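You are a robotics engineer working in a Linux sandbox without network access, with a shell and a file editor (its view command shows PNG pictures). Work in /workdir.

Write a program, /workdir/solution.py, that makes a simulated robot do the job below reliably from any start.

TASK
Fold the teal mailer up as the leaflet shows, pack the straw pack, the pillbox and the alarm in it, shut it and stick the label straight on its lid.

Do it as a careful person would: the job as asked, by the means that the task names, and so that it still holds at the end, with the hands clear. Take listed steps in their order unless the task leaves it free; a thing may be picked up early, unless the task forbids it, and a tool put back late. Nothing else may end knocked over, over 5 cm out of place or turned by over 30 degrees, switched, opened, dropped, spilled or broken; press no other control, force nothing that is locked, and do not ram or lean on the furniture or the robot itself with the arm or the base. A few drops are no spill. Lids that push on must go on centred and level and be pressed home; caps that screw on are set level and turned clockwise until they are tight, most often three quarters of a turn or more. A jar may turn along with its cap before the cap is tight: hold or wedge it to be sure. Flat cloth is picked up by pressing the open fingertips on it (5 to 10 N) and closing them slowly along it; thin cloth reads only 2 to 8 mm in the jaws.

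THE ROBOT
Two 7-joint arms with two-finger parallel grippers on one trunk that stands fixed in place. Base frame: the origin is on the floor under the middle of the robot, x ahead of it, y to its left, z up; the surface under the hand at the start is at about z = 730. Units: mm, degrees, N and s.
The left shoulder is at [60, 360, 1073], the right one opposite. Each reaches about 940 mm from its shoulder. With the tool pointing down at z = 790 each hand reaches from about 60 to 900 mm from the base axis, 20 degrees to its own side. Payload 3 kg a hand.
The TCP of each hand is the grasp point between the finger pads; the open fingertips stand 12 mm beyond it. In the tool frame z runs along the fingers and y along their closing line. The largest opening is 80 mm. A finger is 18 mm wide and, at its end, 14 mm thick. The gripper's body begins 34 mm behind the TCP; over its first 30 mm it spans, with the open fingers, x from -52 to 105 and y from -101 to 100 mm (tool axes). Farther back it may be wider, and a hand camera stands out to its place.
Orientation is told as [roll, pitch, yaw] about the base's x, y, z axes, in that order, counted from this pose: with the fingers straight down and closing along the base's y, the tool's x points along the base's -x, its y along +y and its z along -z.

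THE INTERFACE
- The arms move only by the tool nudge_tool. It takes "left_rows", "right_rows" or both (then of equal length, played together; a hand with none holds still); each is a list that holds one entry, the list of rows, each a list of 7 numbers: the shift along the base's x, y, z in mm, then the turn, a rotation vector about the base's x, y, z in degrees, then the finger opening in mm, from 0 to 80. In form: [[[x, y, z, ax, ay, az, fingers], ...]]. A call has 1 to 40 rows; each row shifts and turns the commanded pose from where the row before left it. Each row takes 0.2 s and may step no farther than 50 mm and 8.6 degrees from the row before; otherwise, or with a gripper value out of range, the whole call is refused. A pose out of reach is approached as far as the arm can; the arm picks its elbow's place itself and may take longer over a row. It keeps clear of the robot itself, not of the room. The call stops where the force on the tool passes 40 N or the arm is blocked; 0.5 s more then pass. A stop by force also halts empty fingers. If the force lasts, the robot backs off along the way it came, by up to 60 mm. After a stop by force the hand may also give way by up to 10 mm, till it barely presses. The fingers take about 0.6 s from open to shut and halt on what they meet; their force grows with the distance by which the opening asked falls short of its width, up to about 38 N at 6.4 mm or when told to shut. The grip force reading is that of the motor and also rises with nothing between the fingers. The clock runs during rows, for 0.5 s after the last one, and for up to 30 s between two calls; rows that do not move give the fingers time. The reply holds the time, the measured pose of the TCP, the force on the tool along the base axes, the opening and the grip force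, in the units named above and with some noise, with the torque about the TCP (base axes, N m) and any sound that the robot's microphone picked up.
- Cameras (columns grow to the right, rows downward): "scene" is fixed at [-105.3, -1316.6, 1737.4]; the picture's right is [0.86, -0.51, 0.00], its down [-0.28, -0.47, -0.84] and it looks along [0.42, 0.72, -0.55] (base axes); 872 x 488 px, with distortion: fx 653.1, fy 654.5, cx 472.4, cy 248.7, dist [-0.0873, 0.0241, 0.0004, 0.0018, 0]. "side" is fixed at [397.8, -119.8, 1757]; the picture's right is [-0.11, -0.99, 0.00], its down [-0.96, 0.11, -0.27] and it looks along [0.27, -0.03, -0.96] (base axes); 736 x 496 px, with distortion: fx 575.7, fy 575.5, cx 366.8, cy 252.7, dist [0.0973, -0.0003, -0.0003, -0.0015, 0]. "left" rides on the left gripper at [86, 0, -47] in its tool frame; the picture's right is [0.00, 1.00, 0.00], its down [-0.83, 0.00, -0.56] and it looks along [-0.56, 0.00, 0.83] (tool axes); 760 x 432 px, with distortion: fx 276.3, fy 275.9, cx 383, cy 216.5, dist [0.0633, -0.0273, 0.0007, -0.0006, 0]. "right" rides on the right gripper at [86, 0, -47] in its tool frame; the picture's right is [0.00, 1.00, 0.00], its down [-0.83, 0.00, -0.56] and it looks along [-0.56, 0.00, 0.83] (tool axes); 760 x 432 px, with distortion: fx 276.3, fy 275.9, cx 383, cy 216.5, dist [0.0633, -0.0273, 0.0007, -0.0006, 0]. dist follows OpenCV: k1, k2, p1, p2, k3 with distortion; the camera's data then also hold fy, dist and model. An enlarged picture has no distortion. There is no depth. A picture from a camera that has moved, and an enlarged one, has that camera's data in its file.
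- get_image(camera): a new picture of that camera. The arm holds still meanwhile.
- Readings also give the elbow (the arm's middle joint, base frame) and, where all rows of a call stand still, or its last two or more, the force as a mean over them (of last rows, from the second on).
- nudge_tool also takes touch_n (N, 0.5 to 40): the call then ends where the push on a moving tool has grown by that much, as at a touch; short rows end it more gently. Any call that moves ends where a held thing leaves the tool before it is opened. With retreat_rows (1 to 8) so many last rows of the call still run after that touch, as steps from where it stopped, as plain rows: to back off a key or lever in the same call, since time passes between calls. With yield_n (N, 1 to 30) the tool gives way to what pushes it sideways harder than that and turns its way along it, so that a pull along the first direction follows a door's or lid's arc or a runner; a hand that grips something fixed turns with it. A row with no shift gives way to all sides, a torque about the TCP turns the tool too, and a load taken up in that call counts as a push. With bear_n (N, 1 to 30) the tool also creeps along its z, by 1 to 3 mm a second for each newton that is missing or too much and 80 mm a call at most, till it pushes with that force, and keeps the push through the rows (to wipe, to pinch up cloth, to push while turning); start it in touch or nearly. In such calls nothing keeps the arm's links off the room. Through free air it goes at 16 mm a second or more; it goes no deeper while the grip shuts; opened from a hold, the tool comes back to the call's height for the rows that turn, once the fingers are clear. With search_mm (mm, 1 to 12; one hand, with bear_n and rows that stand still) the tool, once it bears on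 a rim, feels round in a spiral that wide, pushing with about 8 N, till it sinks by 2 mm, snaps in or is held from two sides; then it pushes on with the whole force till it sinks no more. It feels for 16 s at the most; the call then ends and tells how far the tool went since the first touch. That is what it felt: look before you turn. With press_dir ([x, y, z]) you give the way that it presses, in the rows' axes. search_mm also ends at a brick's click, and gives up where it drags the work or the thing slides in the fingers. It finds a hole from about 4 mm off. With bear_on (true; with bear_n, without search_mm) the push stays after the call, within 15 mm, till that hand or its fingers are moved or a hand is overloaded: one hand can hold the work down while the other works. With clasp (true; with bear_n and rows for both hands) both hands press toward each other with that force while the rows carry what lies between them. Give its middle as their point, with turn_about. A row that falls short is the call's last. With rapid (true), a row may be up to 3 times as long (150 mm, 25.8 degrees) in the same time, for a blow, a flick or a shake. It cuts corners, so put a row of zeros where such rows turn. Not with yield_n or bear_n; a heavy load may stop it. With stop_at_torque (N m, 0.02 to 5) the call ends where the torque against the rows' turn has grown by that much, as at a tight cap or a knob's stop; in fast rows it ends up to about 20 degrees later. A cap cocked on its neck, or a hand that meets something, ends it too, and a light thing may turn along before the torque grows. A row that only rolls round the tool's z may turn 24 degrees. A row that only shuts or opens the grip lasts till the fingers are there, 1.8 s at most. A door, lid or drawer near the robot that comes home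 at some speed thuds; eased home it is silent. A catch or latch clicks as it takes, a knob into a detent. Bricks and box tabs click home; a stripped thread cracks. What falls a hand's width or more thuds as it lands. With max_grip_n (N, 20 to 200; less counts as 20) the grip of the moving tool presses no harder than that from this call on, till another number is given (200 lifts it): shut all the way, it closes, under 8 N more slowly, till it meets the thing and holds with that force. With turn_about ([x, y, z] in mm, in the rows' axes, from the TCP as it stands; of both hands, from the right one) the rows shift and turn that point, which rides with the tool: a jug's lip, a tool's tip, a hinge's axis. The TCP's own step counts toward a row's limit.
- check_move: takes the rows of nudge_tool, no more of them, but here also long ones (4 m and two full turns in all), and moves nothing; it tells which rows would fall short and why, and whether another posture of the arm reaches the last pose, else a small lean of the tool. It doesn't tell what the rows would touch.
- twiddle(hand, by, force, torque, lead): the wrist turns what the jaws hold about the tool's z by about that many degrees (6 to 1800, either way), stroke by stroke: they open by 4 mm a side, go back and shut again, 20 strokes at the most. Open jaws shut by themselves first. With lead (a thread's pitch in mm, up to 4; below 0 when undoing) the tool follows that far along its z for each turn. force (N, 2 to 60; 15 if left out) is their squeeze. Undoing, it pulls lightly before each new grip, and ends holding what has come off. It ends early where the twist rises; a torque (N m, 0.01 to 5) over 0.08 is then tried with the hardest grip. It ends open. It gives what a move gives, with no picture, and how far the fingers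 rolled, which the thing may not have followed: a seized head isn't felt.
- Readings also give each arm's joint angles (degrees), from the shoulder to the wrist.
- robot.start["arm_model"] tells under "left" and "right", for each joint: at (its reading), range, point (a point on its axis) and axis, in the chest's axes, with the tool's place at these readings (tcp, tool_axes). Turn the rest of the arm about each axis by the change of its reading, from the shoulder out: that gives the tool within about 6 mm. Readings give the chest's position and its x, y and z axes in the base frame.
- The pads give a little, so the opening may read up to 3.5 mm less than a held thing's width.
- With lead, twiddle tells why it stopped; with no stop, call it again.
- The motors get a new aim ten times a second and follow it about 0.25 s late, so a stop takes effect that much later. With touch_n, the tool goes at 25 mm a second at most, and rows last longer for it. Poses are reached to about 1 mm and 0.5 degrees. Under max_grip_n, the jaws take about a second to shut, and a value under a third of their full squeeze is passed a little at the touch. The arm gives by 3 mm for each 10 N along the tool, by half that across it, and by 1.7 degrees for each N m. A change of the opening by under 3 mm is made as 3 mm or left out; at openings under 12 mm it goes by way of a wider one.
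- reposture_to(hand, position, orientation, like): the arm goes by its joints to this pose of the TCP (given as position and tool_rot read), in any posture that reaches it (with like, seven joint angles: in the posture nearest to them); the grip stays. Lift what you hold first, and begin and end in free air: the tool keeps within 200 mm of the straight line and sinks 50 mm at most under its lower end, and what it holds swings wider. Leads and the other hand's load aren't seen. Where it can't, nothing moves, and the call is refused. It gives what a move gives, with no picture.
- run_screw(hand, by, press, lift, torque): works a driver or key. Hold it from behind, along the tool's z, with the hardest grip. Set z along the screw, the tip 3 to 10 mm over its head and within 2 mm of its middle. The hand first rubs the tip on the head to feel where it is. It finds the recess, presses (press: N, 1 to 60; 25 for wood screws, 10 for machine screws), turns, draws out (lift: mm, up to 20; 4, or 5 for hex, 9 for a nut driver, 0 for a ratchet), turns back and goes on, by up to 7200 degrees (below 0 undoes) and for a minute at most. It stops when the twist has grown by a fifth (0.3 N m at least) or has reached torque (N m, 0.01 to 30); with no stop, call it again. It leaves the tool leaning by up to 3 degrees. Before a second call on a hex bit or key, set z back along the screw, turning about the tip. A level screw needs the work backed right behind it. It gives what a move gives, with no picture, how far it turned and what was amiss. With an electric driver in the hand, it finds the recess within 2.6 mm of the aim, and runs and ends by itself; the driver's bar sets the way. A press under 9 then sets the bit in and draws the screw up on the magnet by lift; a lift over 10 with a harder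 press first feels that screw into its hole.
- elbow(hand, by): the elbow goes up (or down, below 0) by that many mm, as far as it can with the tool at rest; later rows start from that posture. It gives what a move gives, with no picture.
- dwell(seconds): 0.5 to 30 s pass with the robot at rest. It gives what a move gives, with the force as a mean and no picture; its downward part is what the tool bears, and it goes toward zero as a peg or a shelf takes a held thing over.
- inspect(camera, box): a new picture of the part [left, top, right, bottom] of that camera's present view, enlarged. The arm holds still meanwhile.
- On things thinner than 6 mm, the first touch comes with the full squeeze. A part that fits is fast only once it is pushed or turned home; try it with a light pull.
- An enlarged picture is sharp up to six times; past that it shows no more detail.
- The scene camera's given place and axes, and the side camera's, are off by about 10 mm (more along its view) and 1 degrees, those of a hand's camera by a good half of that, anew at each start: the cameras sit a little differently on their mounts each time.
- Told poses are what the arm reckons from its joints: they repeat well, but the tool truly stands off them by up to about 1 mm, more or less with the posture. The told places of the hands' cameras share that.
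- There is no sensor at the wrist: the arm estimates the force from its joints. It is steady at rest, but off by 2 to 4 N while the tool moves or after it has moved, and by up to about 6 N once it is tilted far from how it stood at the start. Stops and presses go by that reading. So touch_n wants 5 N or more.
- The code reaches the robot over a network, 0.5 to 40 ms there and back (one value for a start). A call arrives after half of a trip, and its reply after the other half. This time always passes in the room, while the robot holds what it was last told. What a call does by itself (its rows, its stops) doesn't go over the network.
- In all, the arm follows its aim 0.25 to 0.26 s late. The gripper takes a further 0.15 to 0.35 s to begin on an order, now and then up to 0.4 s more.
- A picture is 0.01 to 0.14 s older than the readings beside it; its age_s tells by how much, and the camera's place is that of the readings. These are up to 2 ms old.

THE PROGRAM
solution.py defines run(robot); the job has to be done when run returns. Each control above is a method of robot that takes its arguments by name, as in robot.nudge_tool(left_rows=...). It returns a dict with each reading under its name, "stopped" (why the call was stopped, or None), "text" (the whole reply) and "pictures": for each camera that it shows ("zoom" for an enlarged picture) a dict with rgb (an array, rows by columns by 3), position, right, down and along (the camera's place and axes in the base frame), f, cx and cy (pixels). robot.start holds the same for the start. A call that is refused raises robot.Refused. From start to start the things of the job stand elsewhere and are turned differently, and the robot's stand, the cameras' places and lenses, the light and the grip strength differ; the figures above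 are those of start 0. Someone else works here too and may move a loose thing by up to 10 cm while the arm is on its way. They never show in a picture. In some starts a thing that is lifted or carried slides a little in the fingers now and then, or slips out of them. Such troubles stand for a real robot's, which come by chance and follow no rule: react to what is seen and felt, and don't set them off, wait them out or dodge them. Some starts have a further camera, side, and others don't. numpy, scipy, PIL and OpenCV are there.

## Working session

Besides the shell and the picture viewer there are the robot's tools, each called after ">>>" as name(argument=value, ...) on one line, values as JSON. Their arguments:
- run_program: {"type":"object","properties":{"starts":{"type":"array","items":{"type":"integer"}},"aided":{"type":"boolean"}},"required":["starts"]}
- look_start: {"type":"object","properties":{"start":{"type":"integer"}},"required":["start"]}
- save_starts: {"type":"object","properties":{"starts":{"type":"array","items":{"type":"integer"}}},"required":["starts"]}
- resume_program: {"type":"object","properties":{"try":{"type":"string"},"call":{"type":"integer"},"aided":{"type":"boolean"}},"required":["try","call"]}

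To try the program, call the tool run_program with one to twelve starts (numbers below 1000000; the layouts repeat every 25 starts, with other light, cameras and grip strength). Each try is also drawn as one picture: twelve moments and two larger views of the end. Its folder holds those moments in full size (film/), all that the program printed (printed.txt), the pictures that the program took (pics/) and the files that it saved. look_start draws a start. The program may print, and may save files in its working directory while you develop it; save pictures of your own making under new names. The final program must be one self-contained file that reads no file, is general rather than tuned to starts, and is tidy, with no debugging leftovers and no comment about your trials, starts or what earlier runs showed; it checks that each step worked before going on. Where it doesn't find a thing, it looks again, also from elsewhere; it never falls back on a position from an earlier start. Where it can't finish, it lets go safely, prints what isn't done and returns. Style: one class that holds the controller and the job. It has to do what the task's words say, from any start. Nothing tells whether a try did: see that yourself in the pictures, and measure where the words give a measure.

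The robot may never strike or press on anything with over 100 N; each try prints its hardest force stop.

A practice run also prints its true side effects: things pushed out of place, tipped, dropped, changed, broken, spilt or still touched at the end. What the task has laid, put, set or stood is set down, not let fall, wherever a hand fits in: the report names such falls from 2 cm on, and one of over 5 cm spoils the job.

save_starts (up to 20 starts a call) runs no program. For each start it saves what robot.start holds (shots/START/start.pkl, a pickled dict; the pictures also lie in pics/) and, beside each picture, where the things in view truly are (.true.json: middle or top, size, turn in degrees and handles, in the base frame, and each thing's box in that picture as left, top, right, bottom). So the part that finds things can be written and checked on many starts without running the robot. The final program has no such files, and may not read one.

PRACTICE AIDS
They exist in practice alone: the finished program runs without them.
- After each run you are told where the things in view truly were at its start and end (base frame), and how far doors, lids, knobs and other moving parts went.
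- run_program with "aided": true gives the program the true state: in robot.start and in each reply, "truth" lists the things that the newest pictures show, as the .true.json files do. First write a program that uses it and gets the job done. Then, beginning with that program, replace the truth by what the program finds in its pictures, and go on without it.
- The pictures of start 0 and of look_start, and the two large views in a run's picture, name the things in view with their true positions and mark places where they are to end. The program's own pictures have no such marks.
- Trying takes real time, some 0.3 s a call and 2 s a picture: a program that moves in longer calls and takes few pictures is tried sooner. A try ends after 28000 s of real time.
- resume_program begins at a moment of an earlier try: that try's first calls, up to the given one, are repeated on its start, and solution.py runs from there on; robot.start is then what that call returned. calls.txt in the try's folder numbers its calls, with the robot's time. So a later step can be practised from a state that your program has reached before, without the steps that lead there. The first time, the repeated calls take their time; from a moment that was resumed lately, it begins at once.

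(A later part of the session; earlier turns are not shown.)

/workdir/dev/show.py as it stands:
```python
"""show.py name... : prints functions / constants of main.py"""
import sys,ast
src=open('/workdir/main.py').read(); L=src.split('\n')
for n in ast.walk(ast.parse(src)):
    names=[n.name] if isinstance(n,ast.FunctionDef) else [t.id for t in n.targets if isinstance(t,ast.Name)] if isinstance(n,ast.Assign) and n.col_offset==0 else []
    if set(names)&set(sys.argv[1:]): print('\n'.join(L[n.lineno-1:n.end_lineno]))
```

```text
truly, at the start (base frame, mm): teal mailer middle [475.0, -145.0, 731.0], turned -88.0 degrees; straw pack middle [620.0, 138.0, 738.0], turned 83.0 degrees; teal mailer inside top [479.0, -145.0, 733.0], turned -88.0 degrees; pillbox middle [767.0, 230.0, 738.0], turned 57.0 degrees; alarm middle [470.0, 303.0, 737.0], turned 95.0 degrees; label middle [548.0, -455.0, 805.0], turned -95.0 degrees; teal mailer right outer wall middle [480.0, -270.0, 731.0], turned to -0.0 degrees (shut 90.0, open 0.0); teal mailer right wall top middle [481.0, -305.0, 731.0], turned to -0.0 degrees (shut 90.0, open 0.0); teal mailer right inner wall middle [483.0, -339.0, 731.0], turned to -0.0 degrees (shut 90.0, open 0.0); teal mailer right back ear middle [561.0, -255.0, 731.0], turned to 0.0 degrees (shut 90.0, open 0.0); teal mailer right front ear middle [398.0, -261.0, 731.0], turned to -0.0 degrees (shut 90.0, open 0.0); label feeder middle [591.0, -459.0, 767.0], turned -95.0 degrees; teal mailer back wall middle [558.0, -142.0, 731.0], turned to -0.0 degrees (shut 90.0, open 0.0); teal mailer front wall middle [392.0, -149.0, 731.0], turned to 0.0 degrees (shut 90.0, open 0.0); teal mailer right lid wing middle [643.0, -244.0, 731.0], turned to 0.0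 degrees (shut 90.0, open 0.0); teal mailer left inner wall middle [467.0, 48.0, 731.0], turned to -0.0 degrees (shut 90.0, open 0.0)
truly, at the end (base frame, mm): teal mailer middle [480.0, -2.0, 731.0], turned -90.0 degrees; straw pack middle [485.0, -1.0, 741.0], turned 91.0 degrees; teal mailer inside top [484.0, -2.0, 733.0], turned -90.0 degrees; pillbox middle [483.0, -4.0, 757.0], turned 91.0 degrees; alarm middle [481.0, -1.0, 772.0], turned 90.0 degrees; label middle [482.0, -23.0, 794.0], turned -90.0 degrees; teal mailer left wall top middle [479.0, 88.0, 794.0], turned to 90.8 degrees (shut 90.0, open 0.0); teal mailer right wall top middle [480.0, -92.0, 794.0], turned to 92.9 degrees (shut 90.0, open 0.0); teal mailer right lid wing middle [482.0, -83.0, 769.0], turned to 92.5 degrees (shut 90.0, open 0.0); teal mailer left lid wing middle [481.0, 78.0, 769.0], turned to 95.5 degrees (shut 90.0, open 0.0); teal mailer left outer wall middle [479.0, 92.0, 763.0], turned to 89.6 degrees (shut 90.0, open 0.0); teal mailer right outer wall middle [480.0, -95.0, 763.0], turned to 89.6 degrees (shut 90.0, open 0.0); teal mailer left inner wall middle [479.0, 85.0, 764.0], turned to 88.6 degrees (shut 90.0, open 0.0); teal mailer right inner wall middle [480.0, -88.0, 764.0], turned to 86.5 degrees (shut 90.0, open 0.0); teal mailer left front ear middle [450.0, 88.0, 762.0], turned to 89.4 degrees (shut 90.0, open 0.0); teal mailer right front ear middle [451.0, -92.0, 762.0], turned to 89.5 degrees (shut 90.0, open 0.0)
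truly, parts that move: teal mailer right outer wall turns from 90 (shut) to 0 (open) degrees: -0 at the start, -0.1 to 90.5 on the way, 89.6 at the end; teal mailer right wall top turns from 90 (shut) to 0 (open) degrees: -0 at the start, -0 to 93.3 on the way, 92.9 at the end; teal mailer right inner wall turns from 90 (shut) to 0 (open) degrees: -0 at the start, -0 to 118.5 on the way, 86.5 at the end; teal mailer right back ear turns from 90 (shut) to 0 (open) degrees: 0 at the start, -10.5 to 148 on the way, 89.5 at the end; teal mailer right front ear turns from 90 (shut) to 0 (open) degrees: -0 at the start, -17.6 to 155.9 on the way, 89.5 at the end; teal mailer back wall turns from 90 (shut) to 0 (open) degrees: -0 at the start, -0 to 146.5 on the way, 91.1 at the end; teal mailer front wall turns from 90 (shut) to 0 (open) degrees: 0 at the start, 0 to 142.8 on the way, 89.3 at the end; teal mailer right lid wing turns from 90 (shut) to 0 (open) degrees: 0 at the start, 0 to 158.3 on the way, 92.5 at the end
The mailer is folded, packed, shut and labelled.

start 1445: the program ran to its end; ended at 1319 s after 611 calls; force stops 0; side effects: none; picture: runs/095_start1445/film.png
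truly, at the start (base frame, mm): teal mailer middle [516.0, -14.0, 731.0], turned 7.0 degrees; straw pack middle [721.0, 231.0, 738.0], turned 122.0 degrees; teal mailer inside top [515.0, -10.0, 733.0], turned 7.0 degrees; pillbox middle [632.0, 370.0, 738.0], turned 141.0 degrees; alarm middle [486.0, 324.0, 737.0], turned 81.0 degrees; label middle [599.0, -314.0, 805.0], turned -87.0 degrees; teal mailer tuck flap middle [485.0, 227.0, 731.0], turned to -0.0 degrees (shut 90.0, open 0.0); teal mailer lid middle [495.0, 149.0, 731.0], turned to -0.0 degrees (shut 90.0, open 0.0); teal mailer front wall middle [526.0, -96.0, 731.0], turned to 0.0 degrees (shut 90.0, open 0.0); teal mailer left lid wing middle [391.0, 136.0, 731.0], turned to 0.0 degrees (shut 90.0, open 0.0); teal mailer left front ear middle [414.0, -109.0, 731.0], turned to -0.0 degrees (shut 90.0, open 0.0); label feeder middle [642.0, -312.0, 767.0], turned -87.0 degrees; teal mailer right lid wing middle [599.0, 162.0, 731.0], turned to 0.0 degrees (shut 90.0, open 0.0); teal mailer right front ear middle [637.0, -81.0, 731.0], turned to -0.0 degrees (shut 90.0, open 0.0); teal mailer back wall middle [505.0, 69.0, 731.0], turned to -0.0 degrees (shut 90.0, open 0.0); teal mailer left outer wall middle [392.0, -29.0, 731.0], turned to -0.0 degrees (shut 90.0, open 0.0)
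truly, at the end (base frame, mm): teal mailer middle [497.0, 38.0, 731.0], turned -89.0 degrees; straw pack middle [502.0, 38.0, 741.0], turned 91.0 degrees; teal mailer inside top [501.0, 38.0, 733.0], turned -89.0 degrees; pillbox middle [501.0, 39.0, 757.0], turned 91.0 degrees; alarm middle [498.0, 42.0, 772.0], turned 90.0 degrees; label middle [499.0, 18.0, 794.0], turned -90.0 degrees; teal mailer right wall top middle [498.0, -52.0, 794.0], turned to 93.7 degrees (shut 90.0, open 0.0); teal mailer left wall top middle [495.0, 128.0, 794.0], turned to 90.7 degrees (shut 90.0, open 0.0); teal mailer right lid wing middle [500.0, -44.0, 769.0], turned to 91.3 degrees (shut 90.0, open 0.0); teal mailer right outer wall middle [498.0, -56.0, 763.0], turned to 89.6 degrees (shut 90.0, open 0.0); teal mailer left lid wing middle [497.0, 120.0, 769.0], turned to 90.0 degrees (shut 90.0, open 0.0); teal mailer left outer wall middle [495.0, 131.0, 763.0], turned to 89.6 degrees (shut 90.0, open 0.0); teal mailer right inner wall middle [498.0, -49.0, 763.0], turned to 85.7 degrees (shut 90.0, open 0.0); teal mailer left inner wall middle [495.0, 124.0, 764.0], turned to 88.6 degrees (shut 90.0, open 0.0); teal mailer right front ear middle [469.0, -53.0, 762.0], turned to 89.4 degrees (shut 90.0, open 0.0); teal mailer right back ear middle [526.0, -52.0, 761.0], turned to 89.5 degrees (shut 90.0, open 0.0)
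truly, parts that move: teal mailer tuck flap turns from 90 (shut) to 0 (open) degrees: -0 at the start, -0.4 to 118.2 on the way, 88.1 at the end; teal mailer lid turns from 90 (shut) to 0 (open) degrees: -0 at the start, -101.5 to 91.5 on the way, 91.5 at the end; teal mailer front wall turns from 90 (shut) to 0 (open) degrees: 0 at the start, 0 to 144.5 on the way, 89.3 at the end; teal mailer left lid wing turns from 90 (shut) to 0 (open) degrees: 0 at the start, -1.4 to 156.4 on the way, 90 at the end; teal mailer left front ear turns from 90 (shut) to 0 (open) degrees: -0 at the start, -22.4 to 156.7 on the way, 89.4 at the end; teal mailer right lid wing turns from 90 (shut) to 0 (open) degrees: 0 at the start, -1.4 to 158.9 on the way, 91.3 at the end; teal mailer right front ear turns from 90 (shut) to 0 (open) degrees: -0 at the start, -22.4 to 154.9 on the way, 89.4 at the end; teal mailer back wall turns from 90 (shut) to 0 (open) degrees: -0 at the start, -0 to 147.5 on the way, 91.1 at the end
The mailer is folded, packed, shut and labelled.

start 1472: the program ran to its end; ended at 1423 s after 677 calls; force stops 0; side effects: none; picture: runs/095_start1472/film.png
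truly, at the start (base frame, mm): teal mailer middle [668.0, -165.0, 731.0], turned 165.0 degrees; straw pack middle [562.0, 284.0, 738.0], turned -33.0 degrees; teal mailer inside top [667.0, -169.0, 733.0], turned 165.0 degrees; pillbox middle [700.0, 108.0, 738.0], turned 149.0 degrees; alarm middle [581.0, 102.0, 737.0], turned -9.0 degrees; label middle [590.0, -566.0, 805.0], turned -78.0 degrees; teal mailer lid middle [624.0, -324.0, 731.0], turned to -0.0 degrees (shut 90.0, open 0.0); teal mailer right lid wing middle [523.0, -296.0, 731.0], turned to 0.0 degrees (shut 90.0, open 0.0); teal mailer back wall middle [646.0, -246.0, 731.0], turned to -0.0 degrees (shut 90.0, open 0.0); teal mailer right back ear middle [538.0, -214.0, 731.0], turned to 0.0 degrees (shut 90.0, open 0.0); teal mailer tuck flap middle [603.0, -399.0, 731.0], turned to -0.0 degrees (shut 90.0, open 0.0); teal mailer left lid wing middle [725.0, -352.0, 731.0], turned to 0.0 degrees (shut 90.0, open 0.0); teal mailer right outer wall middle [548.0, -132.0, 731.0], turned to -0.0 degrees (shut 90.0, open 0.0); teal mailer left back ear middle [755.0, -274.0, 731.0], turned to 0.0 degrees (shut 90.0, open 0.0); teal mailer right wall top middle [514.0, -123.0, 731.0], turned to -0.0 degrees (shut 90.0, open 0.0); teal mailer right inner wall middle [481.0, -114.0, 731.0], turned to -0.0 degrees (shut 90.0, open 0.0)
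truly, at the end (base frame, mm): teal mailer middle [500.0, 58.0, 731.0], turned -90.0 degrees; straw pack middle [504.0, 58.0, 741.0], turned -90.0 degrees; teal mailer inside top [504.0, 58.0, 733.0], turned -90.0 degrees; pillbox middle [505.0, 56.0, 757.0], turned 90.0 degrees; alarm middle [502.0, 59.0, 772.0], turned 91.0 degrees; label middle [501.0, 37.0, 794.0], turned -89.0 degrees; teal mailer left wall top middle [499.0, 148.0, 794.0], turned to 90.6 degrees (shut 90.0, open 0.0); teal mailer right wall top middle [500.0, -32.0, 794.0], turned to 94.1 degrees (shut 90.0, open 0.0); teal mailer left lid wing middle [501.0, 138.0, 769.0], turned to 94.8 degrees (shut 90.0, open 0.0); teal mailer right lid wing middle [501.0, -24.0, 769.0], turned to 89.8 degrees (shut 90.0, open 0.0); teal mailer left outer wall middle [499.0, 152.0, 763.0], turned to 89.6 degrees (shut 90.0, open 0.0); teal mailer right outer wall middle [500.0, -35.0, 763.0], turned to 89.6 degrees (shut 90.0, open 0.0); teal mailer left inner wall middle [499.0, 145.0, 764.0], turned to 88.8 degrees (shut 90.0, open 0.0); teal mailer right inner wall middle [500.0, -28.0, 763.0], turned to 85.2 degrees (shut 90.0, open 0.0); teal mailer left front ear middle [470.0, 148.0, 762.0], turned to 89.4 degrees (shut 90.0, open 0.0); teal mailer left back ear middle [528.0, 148.0, 761.0], turned to 89.5 degrees (shut 90.0, open 0.0)
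truly, parts that move: teal mailer lid turns from 90 (shut) to 0 (open) degrees: -0 at the start, -100.9 to 91.5 on the way, 91.5 at the end; teal mailer right lid wing turns from 90 (shut) to 0 (open) degrees: 0 at the start, 0 to 156.9 on the way, 89.8 at the end; teal mailer back wall turns from 90 (shut) to 0 (open) degrees: -0 at the start, -0 to 146.5 on the way, 91.1 at the end; teal mailer right back ear turns from 90 (shut) to 0 (open) degrees: 0 at the start, -10.6 to 149.4 on the way, 89.5 at the end; teal mailer tuck flap turns from 90 (shut) to 0 (open) degrees: -0 at the start, -0.7 to 117.7 on the way, 88.1 at the end; teal mailer left lid wing turns from 90 (shut) to 0 (open) degrees: 0 at the start, -1.8 to 159.6 on the way, 94.8 at the end; teal mailer right outer wall turns from 90 (shut) to 0 (open) degrees: -0 at the start, -0.1 to 90.4 on the way, 89.6 at the end; teal mailer left back ear turns from 90 (shut) to 0 (open) degrees: 0 at the start, -24.1 to 149.2 on the way, 89.5 at the end
The mailer is folded, packed, shut and labelled.

start 1498: the program ran to its end; ended at 1369 s after 635 calls; force stops 0; side effects: none; picture: runs/095_start1498/film.png
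truly, at the start (base frame, mm): teal mailer middle [439.0, -27.0, 731.0], turned -69.0 degrees; straw pack middle [528.0, 374.0, 738.0], turned -150.0 degrees; teal mailer inside top [442.0, -25.0, 733.0], turned -69.0 degrees; pillbox middle [619.0, 284.0, 738.0], turned 9.0 degrees; alarm middle [478.0, 250.0, 737.0], turned -132.0 degrees; label middle [483.0, -383.0, 805.0], turned -64.0 degrees; label feeder middle [522.0, -364.0, 767.0], turned -64.0 degrees; teal mailer right inner wall middle [508.0, -207.0, 731.0], turned to -0.0 degrees (shut 90.0, open 0.0); teal mailer right wall top middle [496.0, -176.0, 731.0], turned to -0.0 degrees (shut 90.0, open 0.0); teal mailer right back ear middle [555.0, -102.0, 731.0], turned to 0.0 degrees (shut 90.0, open 0.0); teal mailer right outer wall middle [484.0, -143.0, 731.0], turned to -0.0 degrees (shut 90.0, open 0.0); teal mailer right lid wing middle [630.0, -65.0, 731.0], turned to 0.0 degrees (shut 90.0, open 0.0); teal mailer right front ear middle [403.0, -161.0, 731.0], turned to -0.0 degrees (shut 90.0, open 0.0); teal mailer left inner wall middle [369.0, 154.0, 731.0], turned to -0.0 degrees (shut 90.0, open 0.0); teal mailer left wall top middle [381.0, 123.0, 731.0], turned to -0.0 degrees (shut 90.0, open 0.0); teal mailer left back ear middle [474.0, 108.0, 731.0], turned to 0.0 degrees (shut 90.0, open 0.0)
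truly, at the end (base frame, mm): teal mailer middle [448.0, -7.0, 731.0], turned -74.0 degrees; straw pack middle [452.0, -6.0, 741.0], turned -74.0 degrees; teal mailer inside top [452.0, -6.0, 733.0], turned -74.0 degrees; pillbox middle [452.0, -9.0, 757.0], turned -73.0 degrees; alarm middle [451.0, -7.0, 772.0], turned -77.0 degrees; label middle [483.0, -383.0, 805.0], turned -64.0 degrees; teal mailer left lid wing middle [445.0, 82.0, 841.0], turned to 79.4 degrees (shut 90.0, open 0.0); teal mailer right lid wing middle [491.0, -78.0, 841.0], turned to 93.7 degrees (shut 90.0, open 0.0); teal mailer tuck flap middle [458.0, -4.0, 899.0], turned to 70.0 degrees (shut 90.0, open 0.0); teal mailer left wall top middle [423.0, 80.0, 794.0], turned to 94.8 degrees (shut 90.0, open 0.0); teal mailer right wall top middle [473.0, -94.0, 794.0], turned to 93.8 degrees (shut 90.0, open 0.0); teal mailer lid middle [490.0, 5.0, 844.0], turned to 7.2 degrees (shut 90.0, open 0.0); teal mailer right front ear middle [445.0, -102.0, 762.0], turned to 89.4 degrees (shut 90.0, open 0.0); teal mailer left back ear middle [450.0, 88.0, 761.0], turned to 89.5 degrees (shut 90.0, open 0.0); teal mailer left outer wall middle [422.0, 83.0, 763.0], turned to 89.6 degrees (shut 90.0, open 0.0); teal mailer right outer wall middle [474.0, -97.0, 763.0], turned to 89.6 degrees (shut 90.0, open 0.0)
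truly, parts that move: teal mailer right inner wall turns from 90 (shut) to 0 (open) degrees: -0 at the start, -0 to 116.4 on the way, 85.6 at the end; teal mailer right wall top turns from 90 (shut) to 0 (open) degrees: -0 at the start, -0 to 94.2 on the way, 93.8 at the end; teal mailer right back ear turns from 90 (shut) to 0 (open) degrees: 0 at the start, -7.2 to 147.2 on the way, 89.5 at the end; teal mailer right outer wall turns from 90 (shut) to 0 (open) degrees: -0 at the start, -0.1 to 90.5 on the way, 89.6 at the end; teal mailer right lid wing turns from 90 (shut) to 0 (open) degrees: 0 at the start, -1.3 to 158.5 on the way, 93.7 at the end; teal mailer right front ear turns from 90 (shut) to 0 (open) degrees: -0 at the start, -23 to 155.3 on the way, 89.4 at the end; teal mailer left inner wall turns from 90 (shut) to 0 (open) degrees: -0 at the start, -0 to 107.9 on the way, 88.1 at the end; teal mailer left wall top turns from 90 (shut) to 0 (open) degrees: -0 at the start, -0 to 97.5 on the way, 94.8 at the end
Interrupted: stopped in row 20 (left hand): the force on the tool changed by as much as was asked; the commanded pose now lies on the row's line, as far along as the tool got
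Interrupted: stopped in row 22 (left hand): the force on the tool changed by as much as was asked; the commanded pose now lies on the row's line, as far along as the tool got
Interrupted: stopped in row 21 (left hand): the force on the tool changed by as much as was asked; the commanded pose now lies on the row's line, as far along as the tool got
Interrupted: stopped in row 21 (left hand): the force on the tool changed by as much as was asked; the commanded pose now lies on the row's line, as far along as the tool got
Interrupted: stopped in row 21 (left hand): the force on the tool changed by as much as was asked; the commanded pose now lies on the row's line, as far along as the tool got
Gave up (no success in 5 tries). Not done: shut the lid; stick the label on; smooth the label down.
```

```bash
cd /workdir; ls runs/095_start1498/pics/*.png | xargs -n1 basename | tail -48 | tr '\n' ' '; python dev/show.py wing_path closing_path lid_raising_path flap_path lid_point OPEN SHUT; grep -h "look" runs/09[23]_*/log.txt | grep -o "\*[lr]lw [0-9]*/[0-9]*" | sort | uniq -c | tr '\n' ';'
```

```text
309_left.png 310_right.png 331_left.png 332_right.png 377_left.png 378_right.png 408_left.png 409_right.png 436_left.png 437_right.png 452_left.png 453_right.png 476_left.png 477_right.png 498_left.png 499_right.png 518_left.png 519_right.png 523_left.png 525_left.png 531_left.png 532_right.png 539_left.png 540_right.png 547_left.png 549_left.png 556_left.png 557_right.png 564_left.png 565_right.png 571_left.png 573_left.png 579_left.png 580_right.png 588_left.png 589_right.png 605_left.png 606_right.png 624_left.png 625_right.png 639_left.png 640_right.png 656_left.png 657_right.png 671_left.png 672_right.png 687_left.png 688_right.png def lid_point(x, tilt, up, flap=0, along=0,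 out=0):
    """A point up the lid, which tilts forward from upright, and along its flap; out of their faces."""
    (cos, sin), (flap_cos, flap_sin) = cos_sin(tilt), cos_sin(tilt + flap)
    return np.array([x, 51.5 - up * sin - along * flap_sin + out * flap_cos,
                     63 + HALF + up * cos + along * flap_cos + out * flap_sin])
OPEN = {'lid': -58, 'tuck flap': FLAP_REST}
SHUT = {'lid': 90, 'tuck flap': 90}
def flap_path(lid=-12, bent=0):
    """Pinches the tuck flap, and bends it forward while it takes the lid back out of the way."""
    def pinch(tilt, flap, jaws=0, along=35):
        return pose(lid_point(20, tilt, 100, flap, along), tool(0, tilt + flap, -90), jaws)

    bend = ((-20, 24), (-35, 44), (-52, 64), (-68, 82), (-80, 95), (-90, 106), (-101, FLAP_BEND))
    return dict(approach=([pinch(lid, bent, 70, 90), pinch(lid, bent, 70)], 20, 8),
                bend=([pinch(tilt, flap) for tilt, flap in bend if tilt < lid or flap == FLAP_BEND], 8, 4),
                ease=([pinch(-80, 94), pinch(-62, FLAP_REST + 2)], 8, 4),
                leave=([pinch(-62, FLAP_REST + 2, 30, 100)], 20, 8))
def wing_path():
    """One pad hooks a wing of the lid, which leans back, and bends it well over the lid."""
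    def hook(out, z, lean, jaws, tilt=0, up=42, back=28):
        lid, axes = turn([32 + tilt, 0, 0]), leaning(lean, -back)
        tcp, _, _ = pose((82 + out, up, z), axes, jaws, (0, -jaws / 2, TIP))
        return lid_point(0, 0, 0) + lid @ tcp, lid @ axes, jaws

    def swung(angle, tilt=0):
        lean = np.interp(angle, [0, 60], [32, 43])
        cos, sin = cos_sin(angle)
        inward = np.array(cos_sin(90 - lean) if angle < 90 - lean else (cos, sin))
        out, z = (54 * np.array([cos, sin]) - 12 * inward
                  + np.interp(angle, [120, 160], [HALF, 7]) * np.array([sin, -cos]))
        return hook(out, z, lean, np.interp(angle, [30, 90], [80, 40]), tilt,
                    np.interp(angle, [60, 130], [42, 37]), np.interp(angle, [100, 160], [28, 14]))

    bend = ((0, 0), (20, 3), (40, 3), (60, 3), (80, 2), (100, 0), (120, -3), (135, -6), (148, -9), (158, -11))
    return dict(approach=([hook(66, 70, 32, 80), hook(58, -22, 32, 80), hook(47, -22, 32, 80)], 20, 8),
                bend=([swung(*angles) for angles in bend], 6, 5),
                leave=([swung(135, -5), swung(110, -2), swung(85), hook(16, 44, 43, 40), hook(60, 90, 35, 40)], 12, 8))
def lid_raising_path():
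    """The fingers push the lid from behind, far enough forward that it stays about upright."""
    def push(tilt, lean, depth, up=101):
        return pose(lid_point(25, tilt, up, out=HALF), tool(-90, lean, 90), 0, (9, 0, TIP - depth))

    return dict(approach=([push(-40, 20, -90, 150), push(-76, 20, 12, 115), push(-76, 20, 12)], 25, 8),
                bend=([push(tilt, 20, 14) for tilt in (-60, -45, -30)] + [push(-18, 15, 14), push(0, 10, 0, 82)]
                      + [push(tilt, 5, 0, 80) for tilt in (20, 35, 50)], 7, 4),
                leave=([push(tilt, 5, 0, 80) for tilt in (35, 20, 0)] + [push(-5, 5, 0, 170)], 15, 8))
def closing_path(jaws=46):
    """The fingers straddle the flap's crease, curl the flap in past the front wall and push it home."""
    def straddle(tilt, flap, below):
        rear = lid_point(-15, tilt, 100 - below, out=HALF)
        front = min((lid_point(-15, tilt, 100, flap, along, HALF) for along in np.arange(20, 56, 0.25)),
                    key=lambda point: abs(np.linalg.norm(point - rear) - jaws))
        _, y, z = rear - front
        return pose((rear + front) / 2, tool(0, np.degrees(np.arctan2(z, y)), -90), jaws)

    def push(tilt, lean, below):
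        return pose(lid_point(-15, tilt, 100 - below, out=HALF), tool(0, lean, -90), jaws, (0, -jaws / 2, TIP))

    curl = [straddle(*angles) for angles in (
        (8, FLAP_REST, 14), (20, FLAP_REST + 4, 20), (30, 85, 27), (38, 100, 35),
        (44, 110, 41), (50, 115, 44), (56, 115, 45), (62, 114, 45))]
    home = [push(*angles) for angles in ((64, 20, 40), (66, 8, 34), (70, -5, 30), (78, -12, 28), (86, -12, 28))]
    tcp, axes, _ = curl[0]
    return dict(approach=([(tcp + [0, 25, 90], axes, jaws), (tcp + [0, 25, 6], axes, jaws)], 25, 8),
                curl=(curl, 4, 4), home=(home, 4, 4))
      1 *llw 92/91;      1 *llw 93/91;      2 *llw 94/92;      2 *llw 94/93;      1 *llw 95/93;      2 *llw 95/94;      1 *llw 95/95;      2 *llw 96/94;      2 *llw 96/95;      3 *llw 97/94;      4 *llw 97/95;      1 *llw 99/93;      1 *rlw 93/92;      2 *rlw 94/91;      1 *rlw 94/92;      1 *rlw 95/92;      1 *rlw 95/93;      4 *rlw 95/94;      1 *rlw 96/91;      1 *rlw 96/92;      1 *rlw 96/94;      1 *rlw 96/96;      1 *rlw 97/92;      1 *rlw 97/94;      1 *rlw 97/96;      3 *rlw 98/94;      1 *rlw 98/96;      1 *rlw 99/96;
```

```bash
cd /workdir; python - <<'E'
import cv2,numpy as np
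P='/workdir/runs/095_start1498/pics/'
ims=[]
for a in (476,498,518,588,605,624,639,687):
    for n,h in ((a,'left'),(a+1,'right')):
        im=cv2.imread(P+'%03d_%s.png'%(n,h)); im=np.clip(im[20:330,200:580]*1.25,0,255).astype(np.uint8).copy(); cv2.putText(im,str(n),(5,20),0,.6,(0,0,255),2); ims.append(im)
cv2.imwrite('/tmp/w.png',np.vstack([np.hstack(ims[i:i+4]) for i in range(0,16,4)]))
E
```

```text
(no output)
```

View /tmp/w.png

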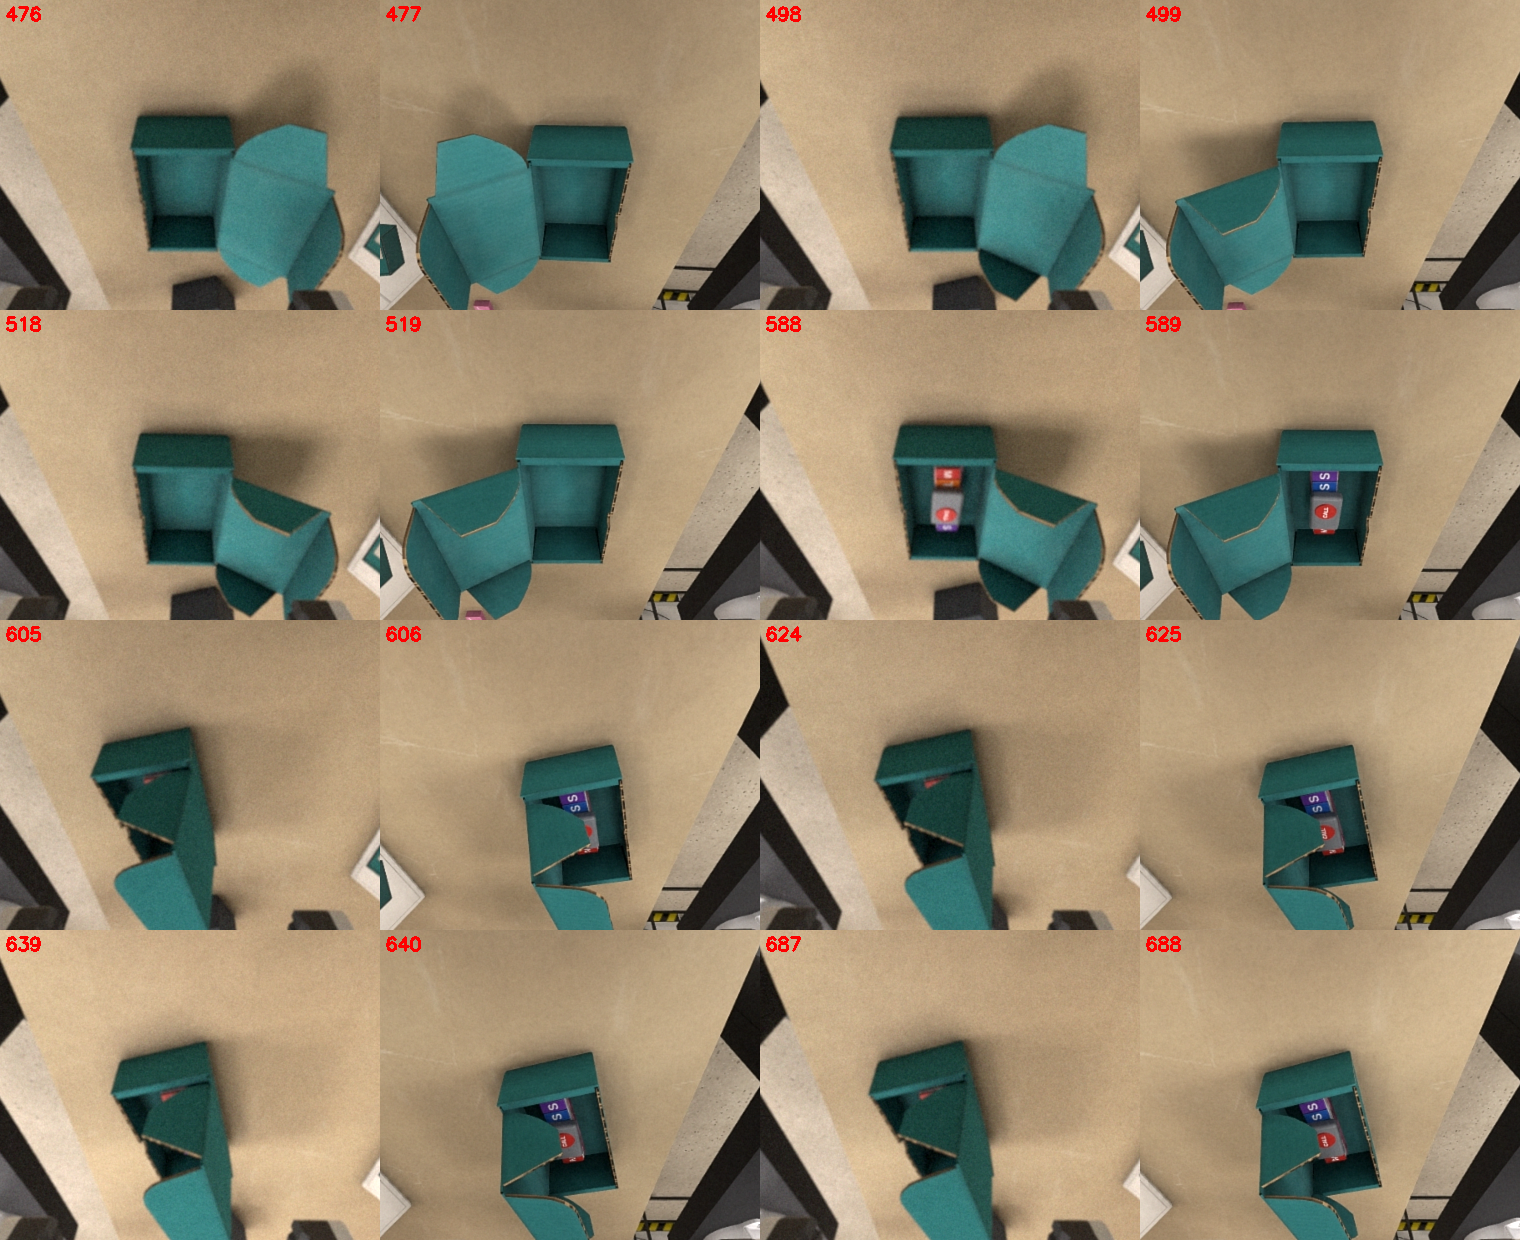

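```bash
cd /workdir; ls; cmp main.py solution.py && cmp main.py dev/main_095.py && echo same; python dev/show.py fold_wing raise_lid shut_lid 2>&1 | head -400
```

```text
__pycache__
dev
main.py
pics
runs
shots
solution.py
src
src_v1
start0
same
    def fold_wing(self, side):
        def action():
            self.begin_clamping(side, path, clamp(right=0))
            self.follow_path(side, path)

        path, wing = wing_path(), f'{SIDES[side]} lid wing'
        self.box_attempt(action, {wing: 92, 'lid': self.fold['lid']}, lambda: self.fold[wing] > 75)
    def raise_lid(self):
        self.box_attempt(partial(self.crease, -1, lid_raising_path(), 'top of the side wall', 3),
                         {'lid': 0}, lambda: self.fold['lid'] > -25)
    def shut_lid(self):
        self.attempt(self.shut, SHUT, self.is_shut)
```

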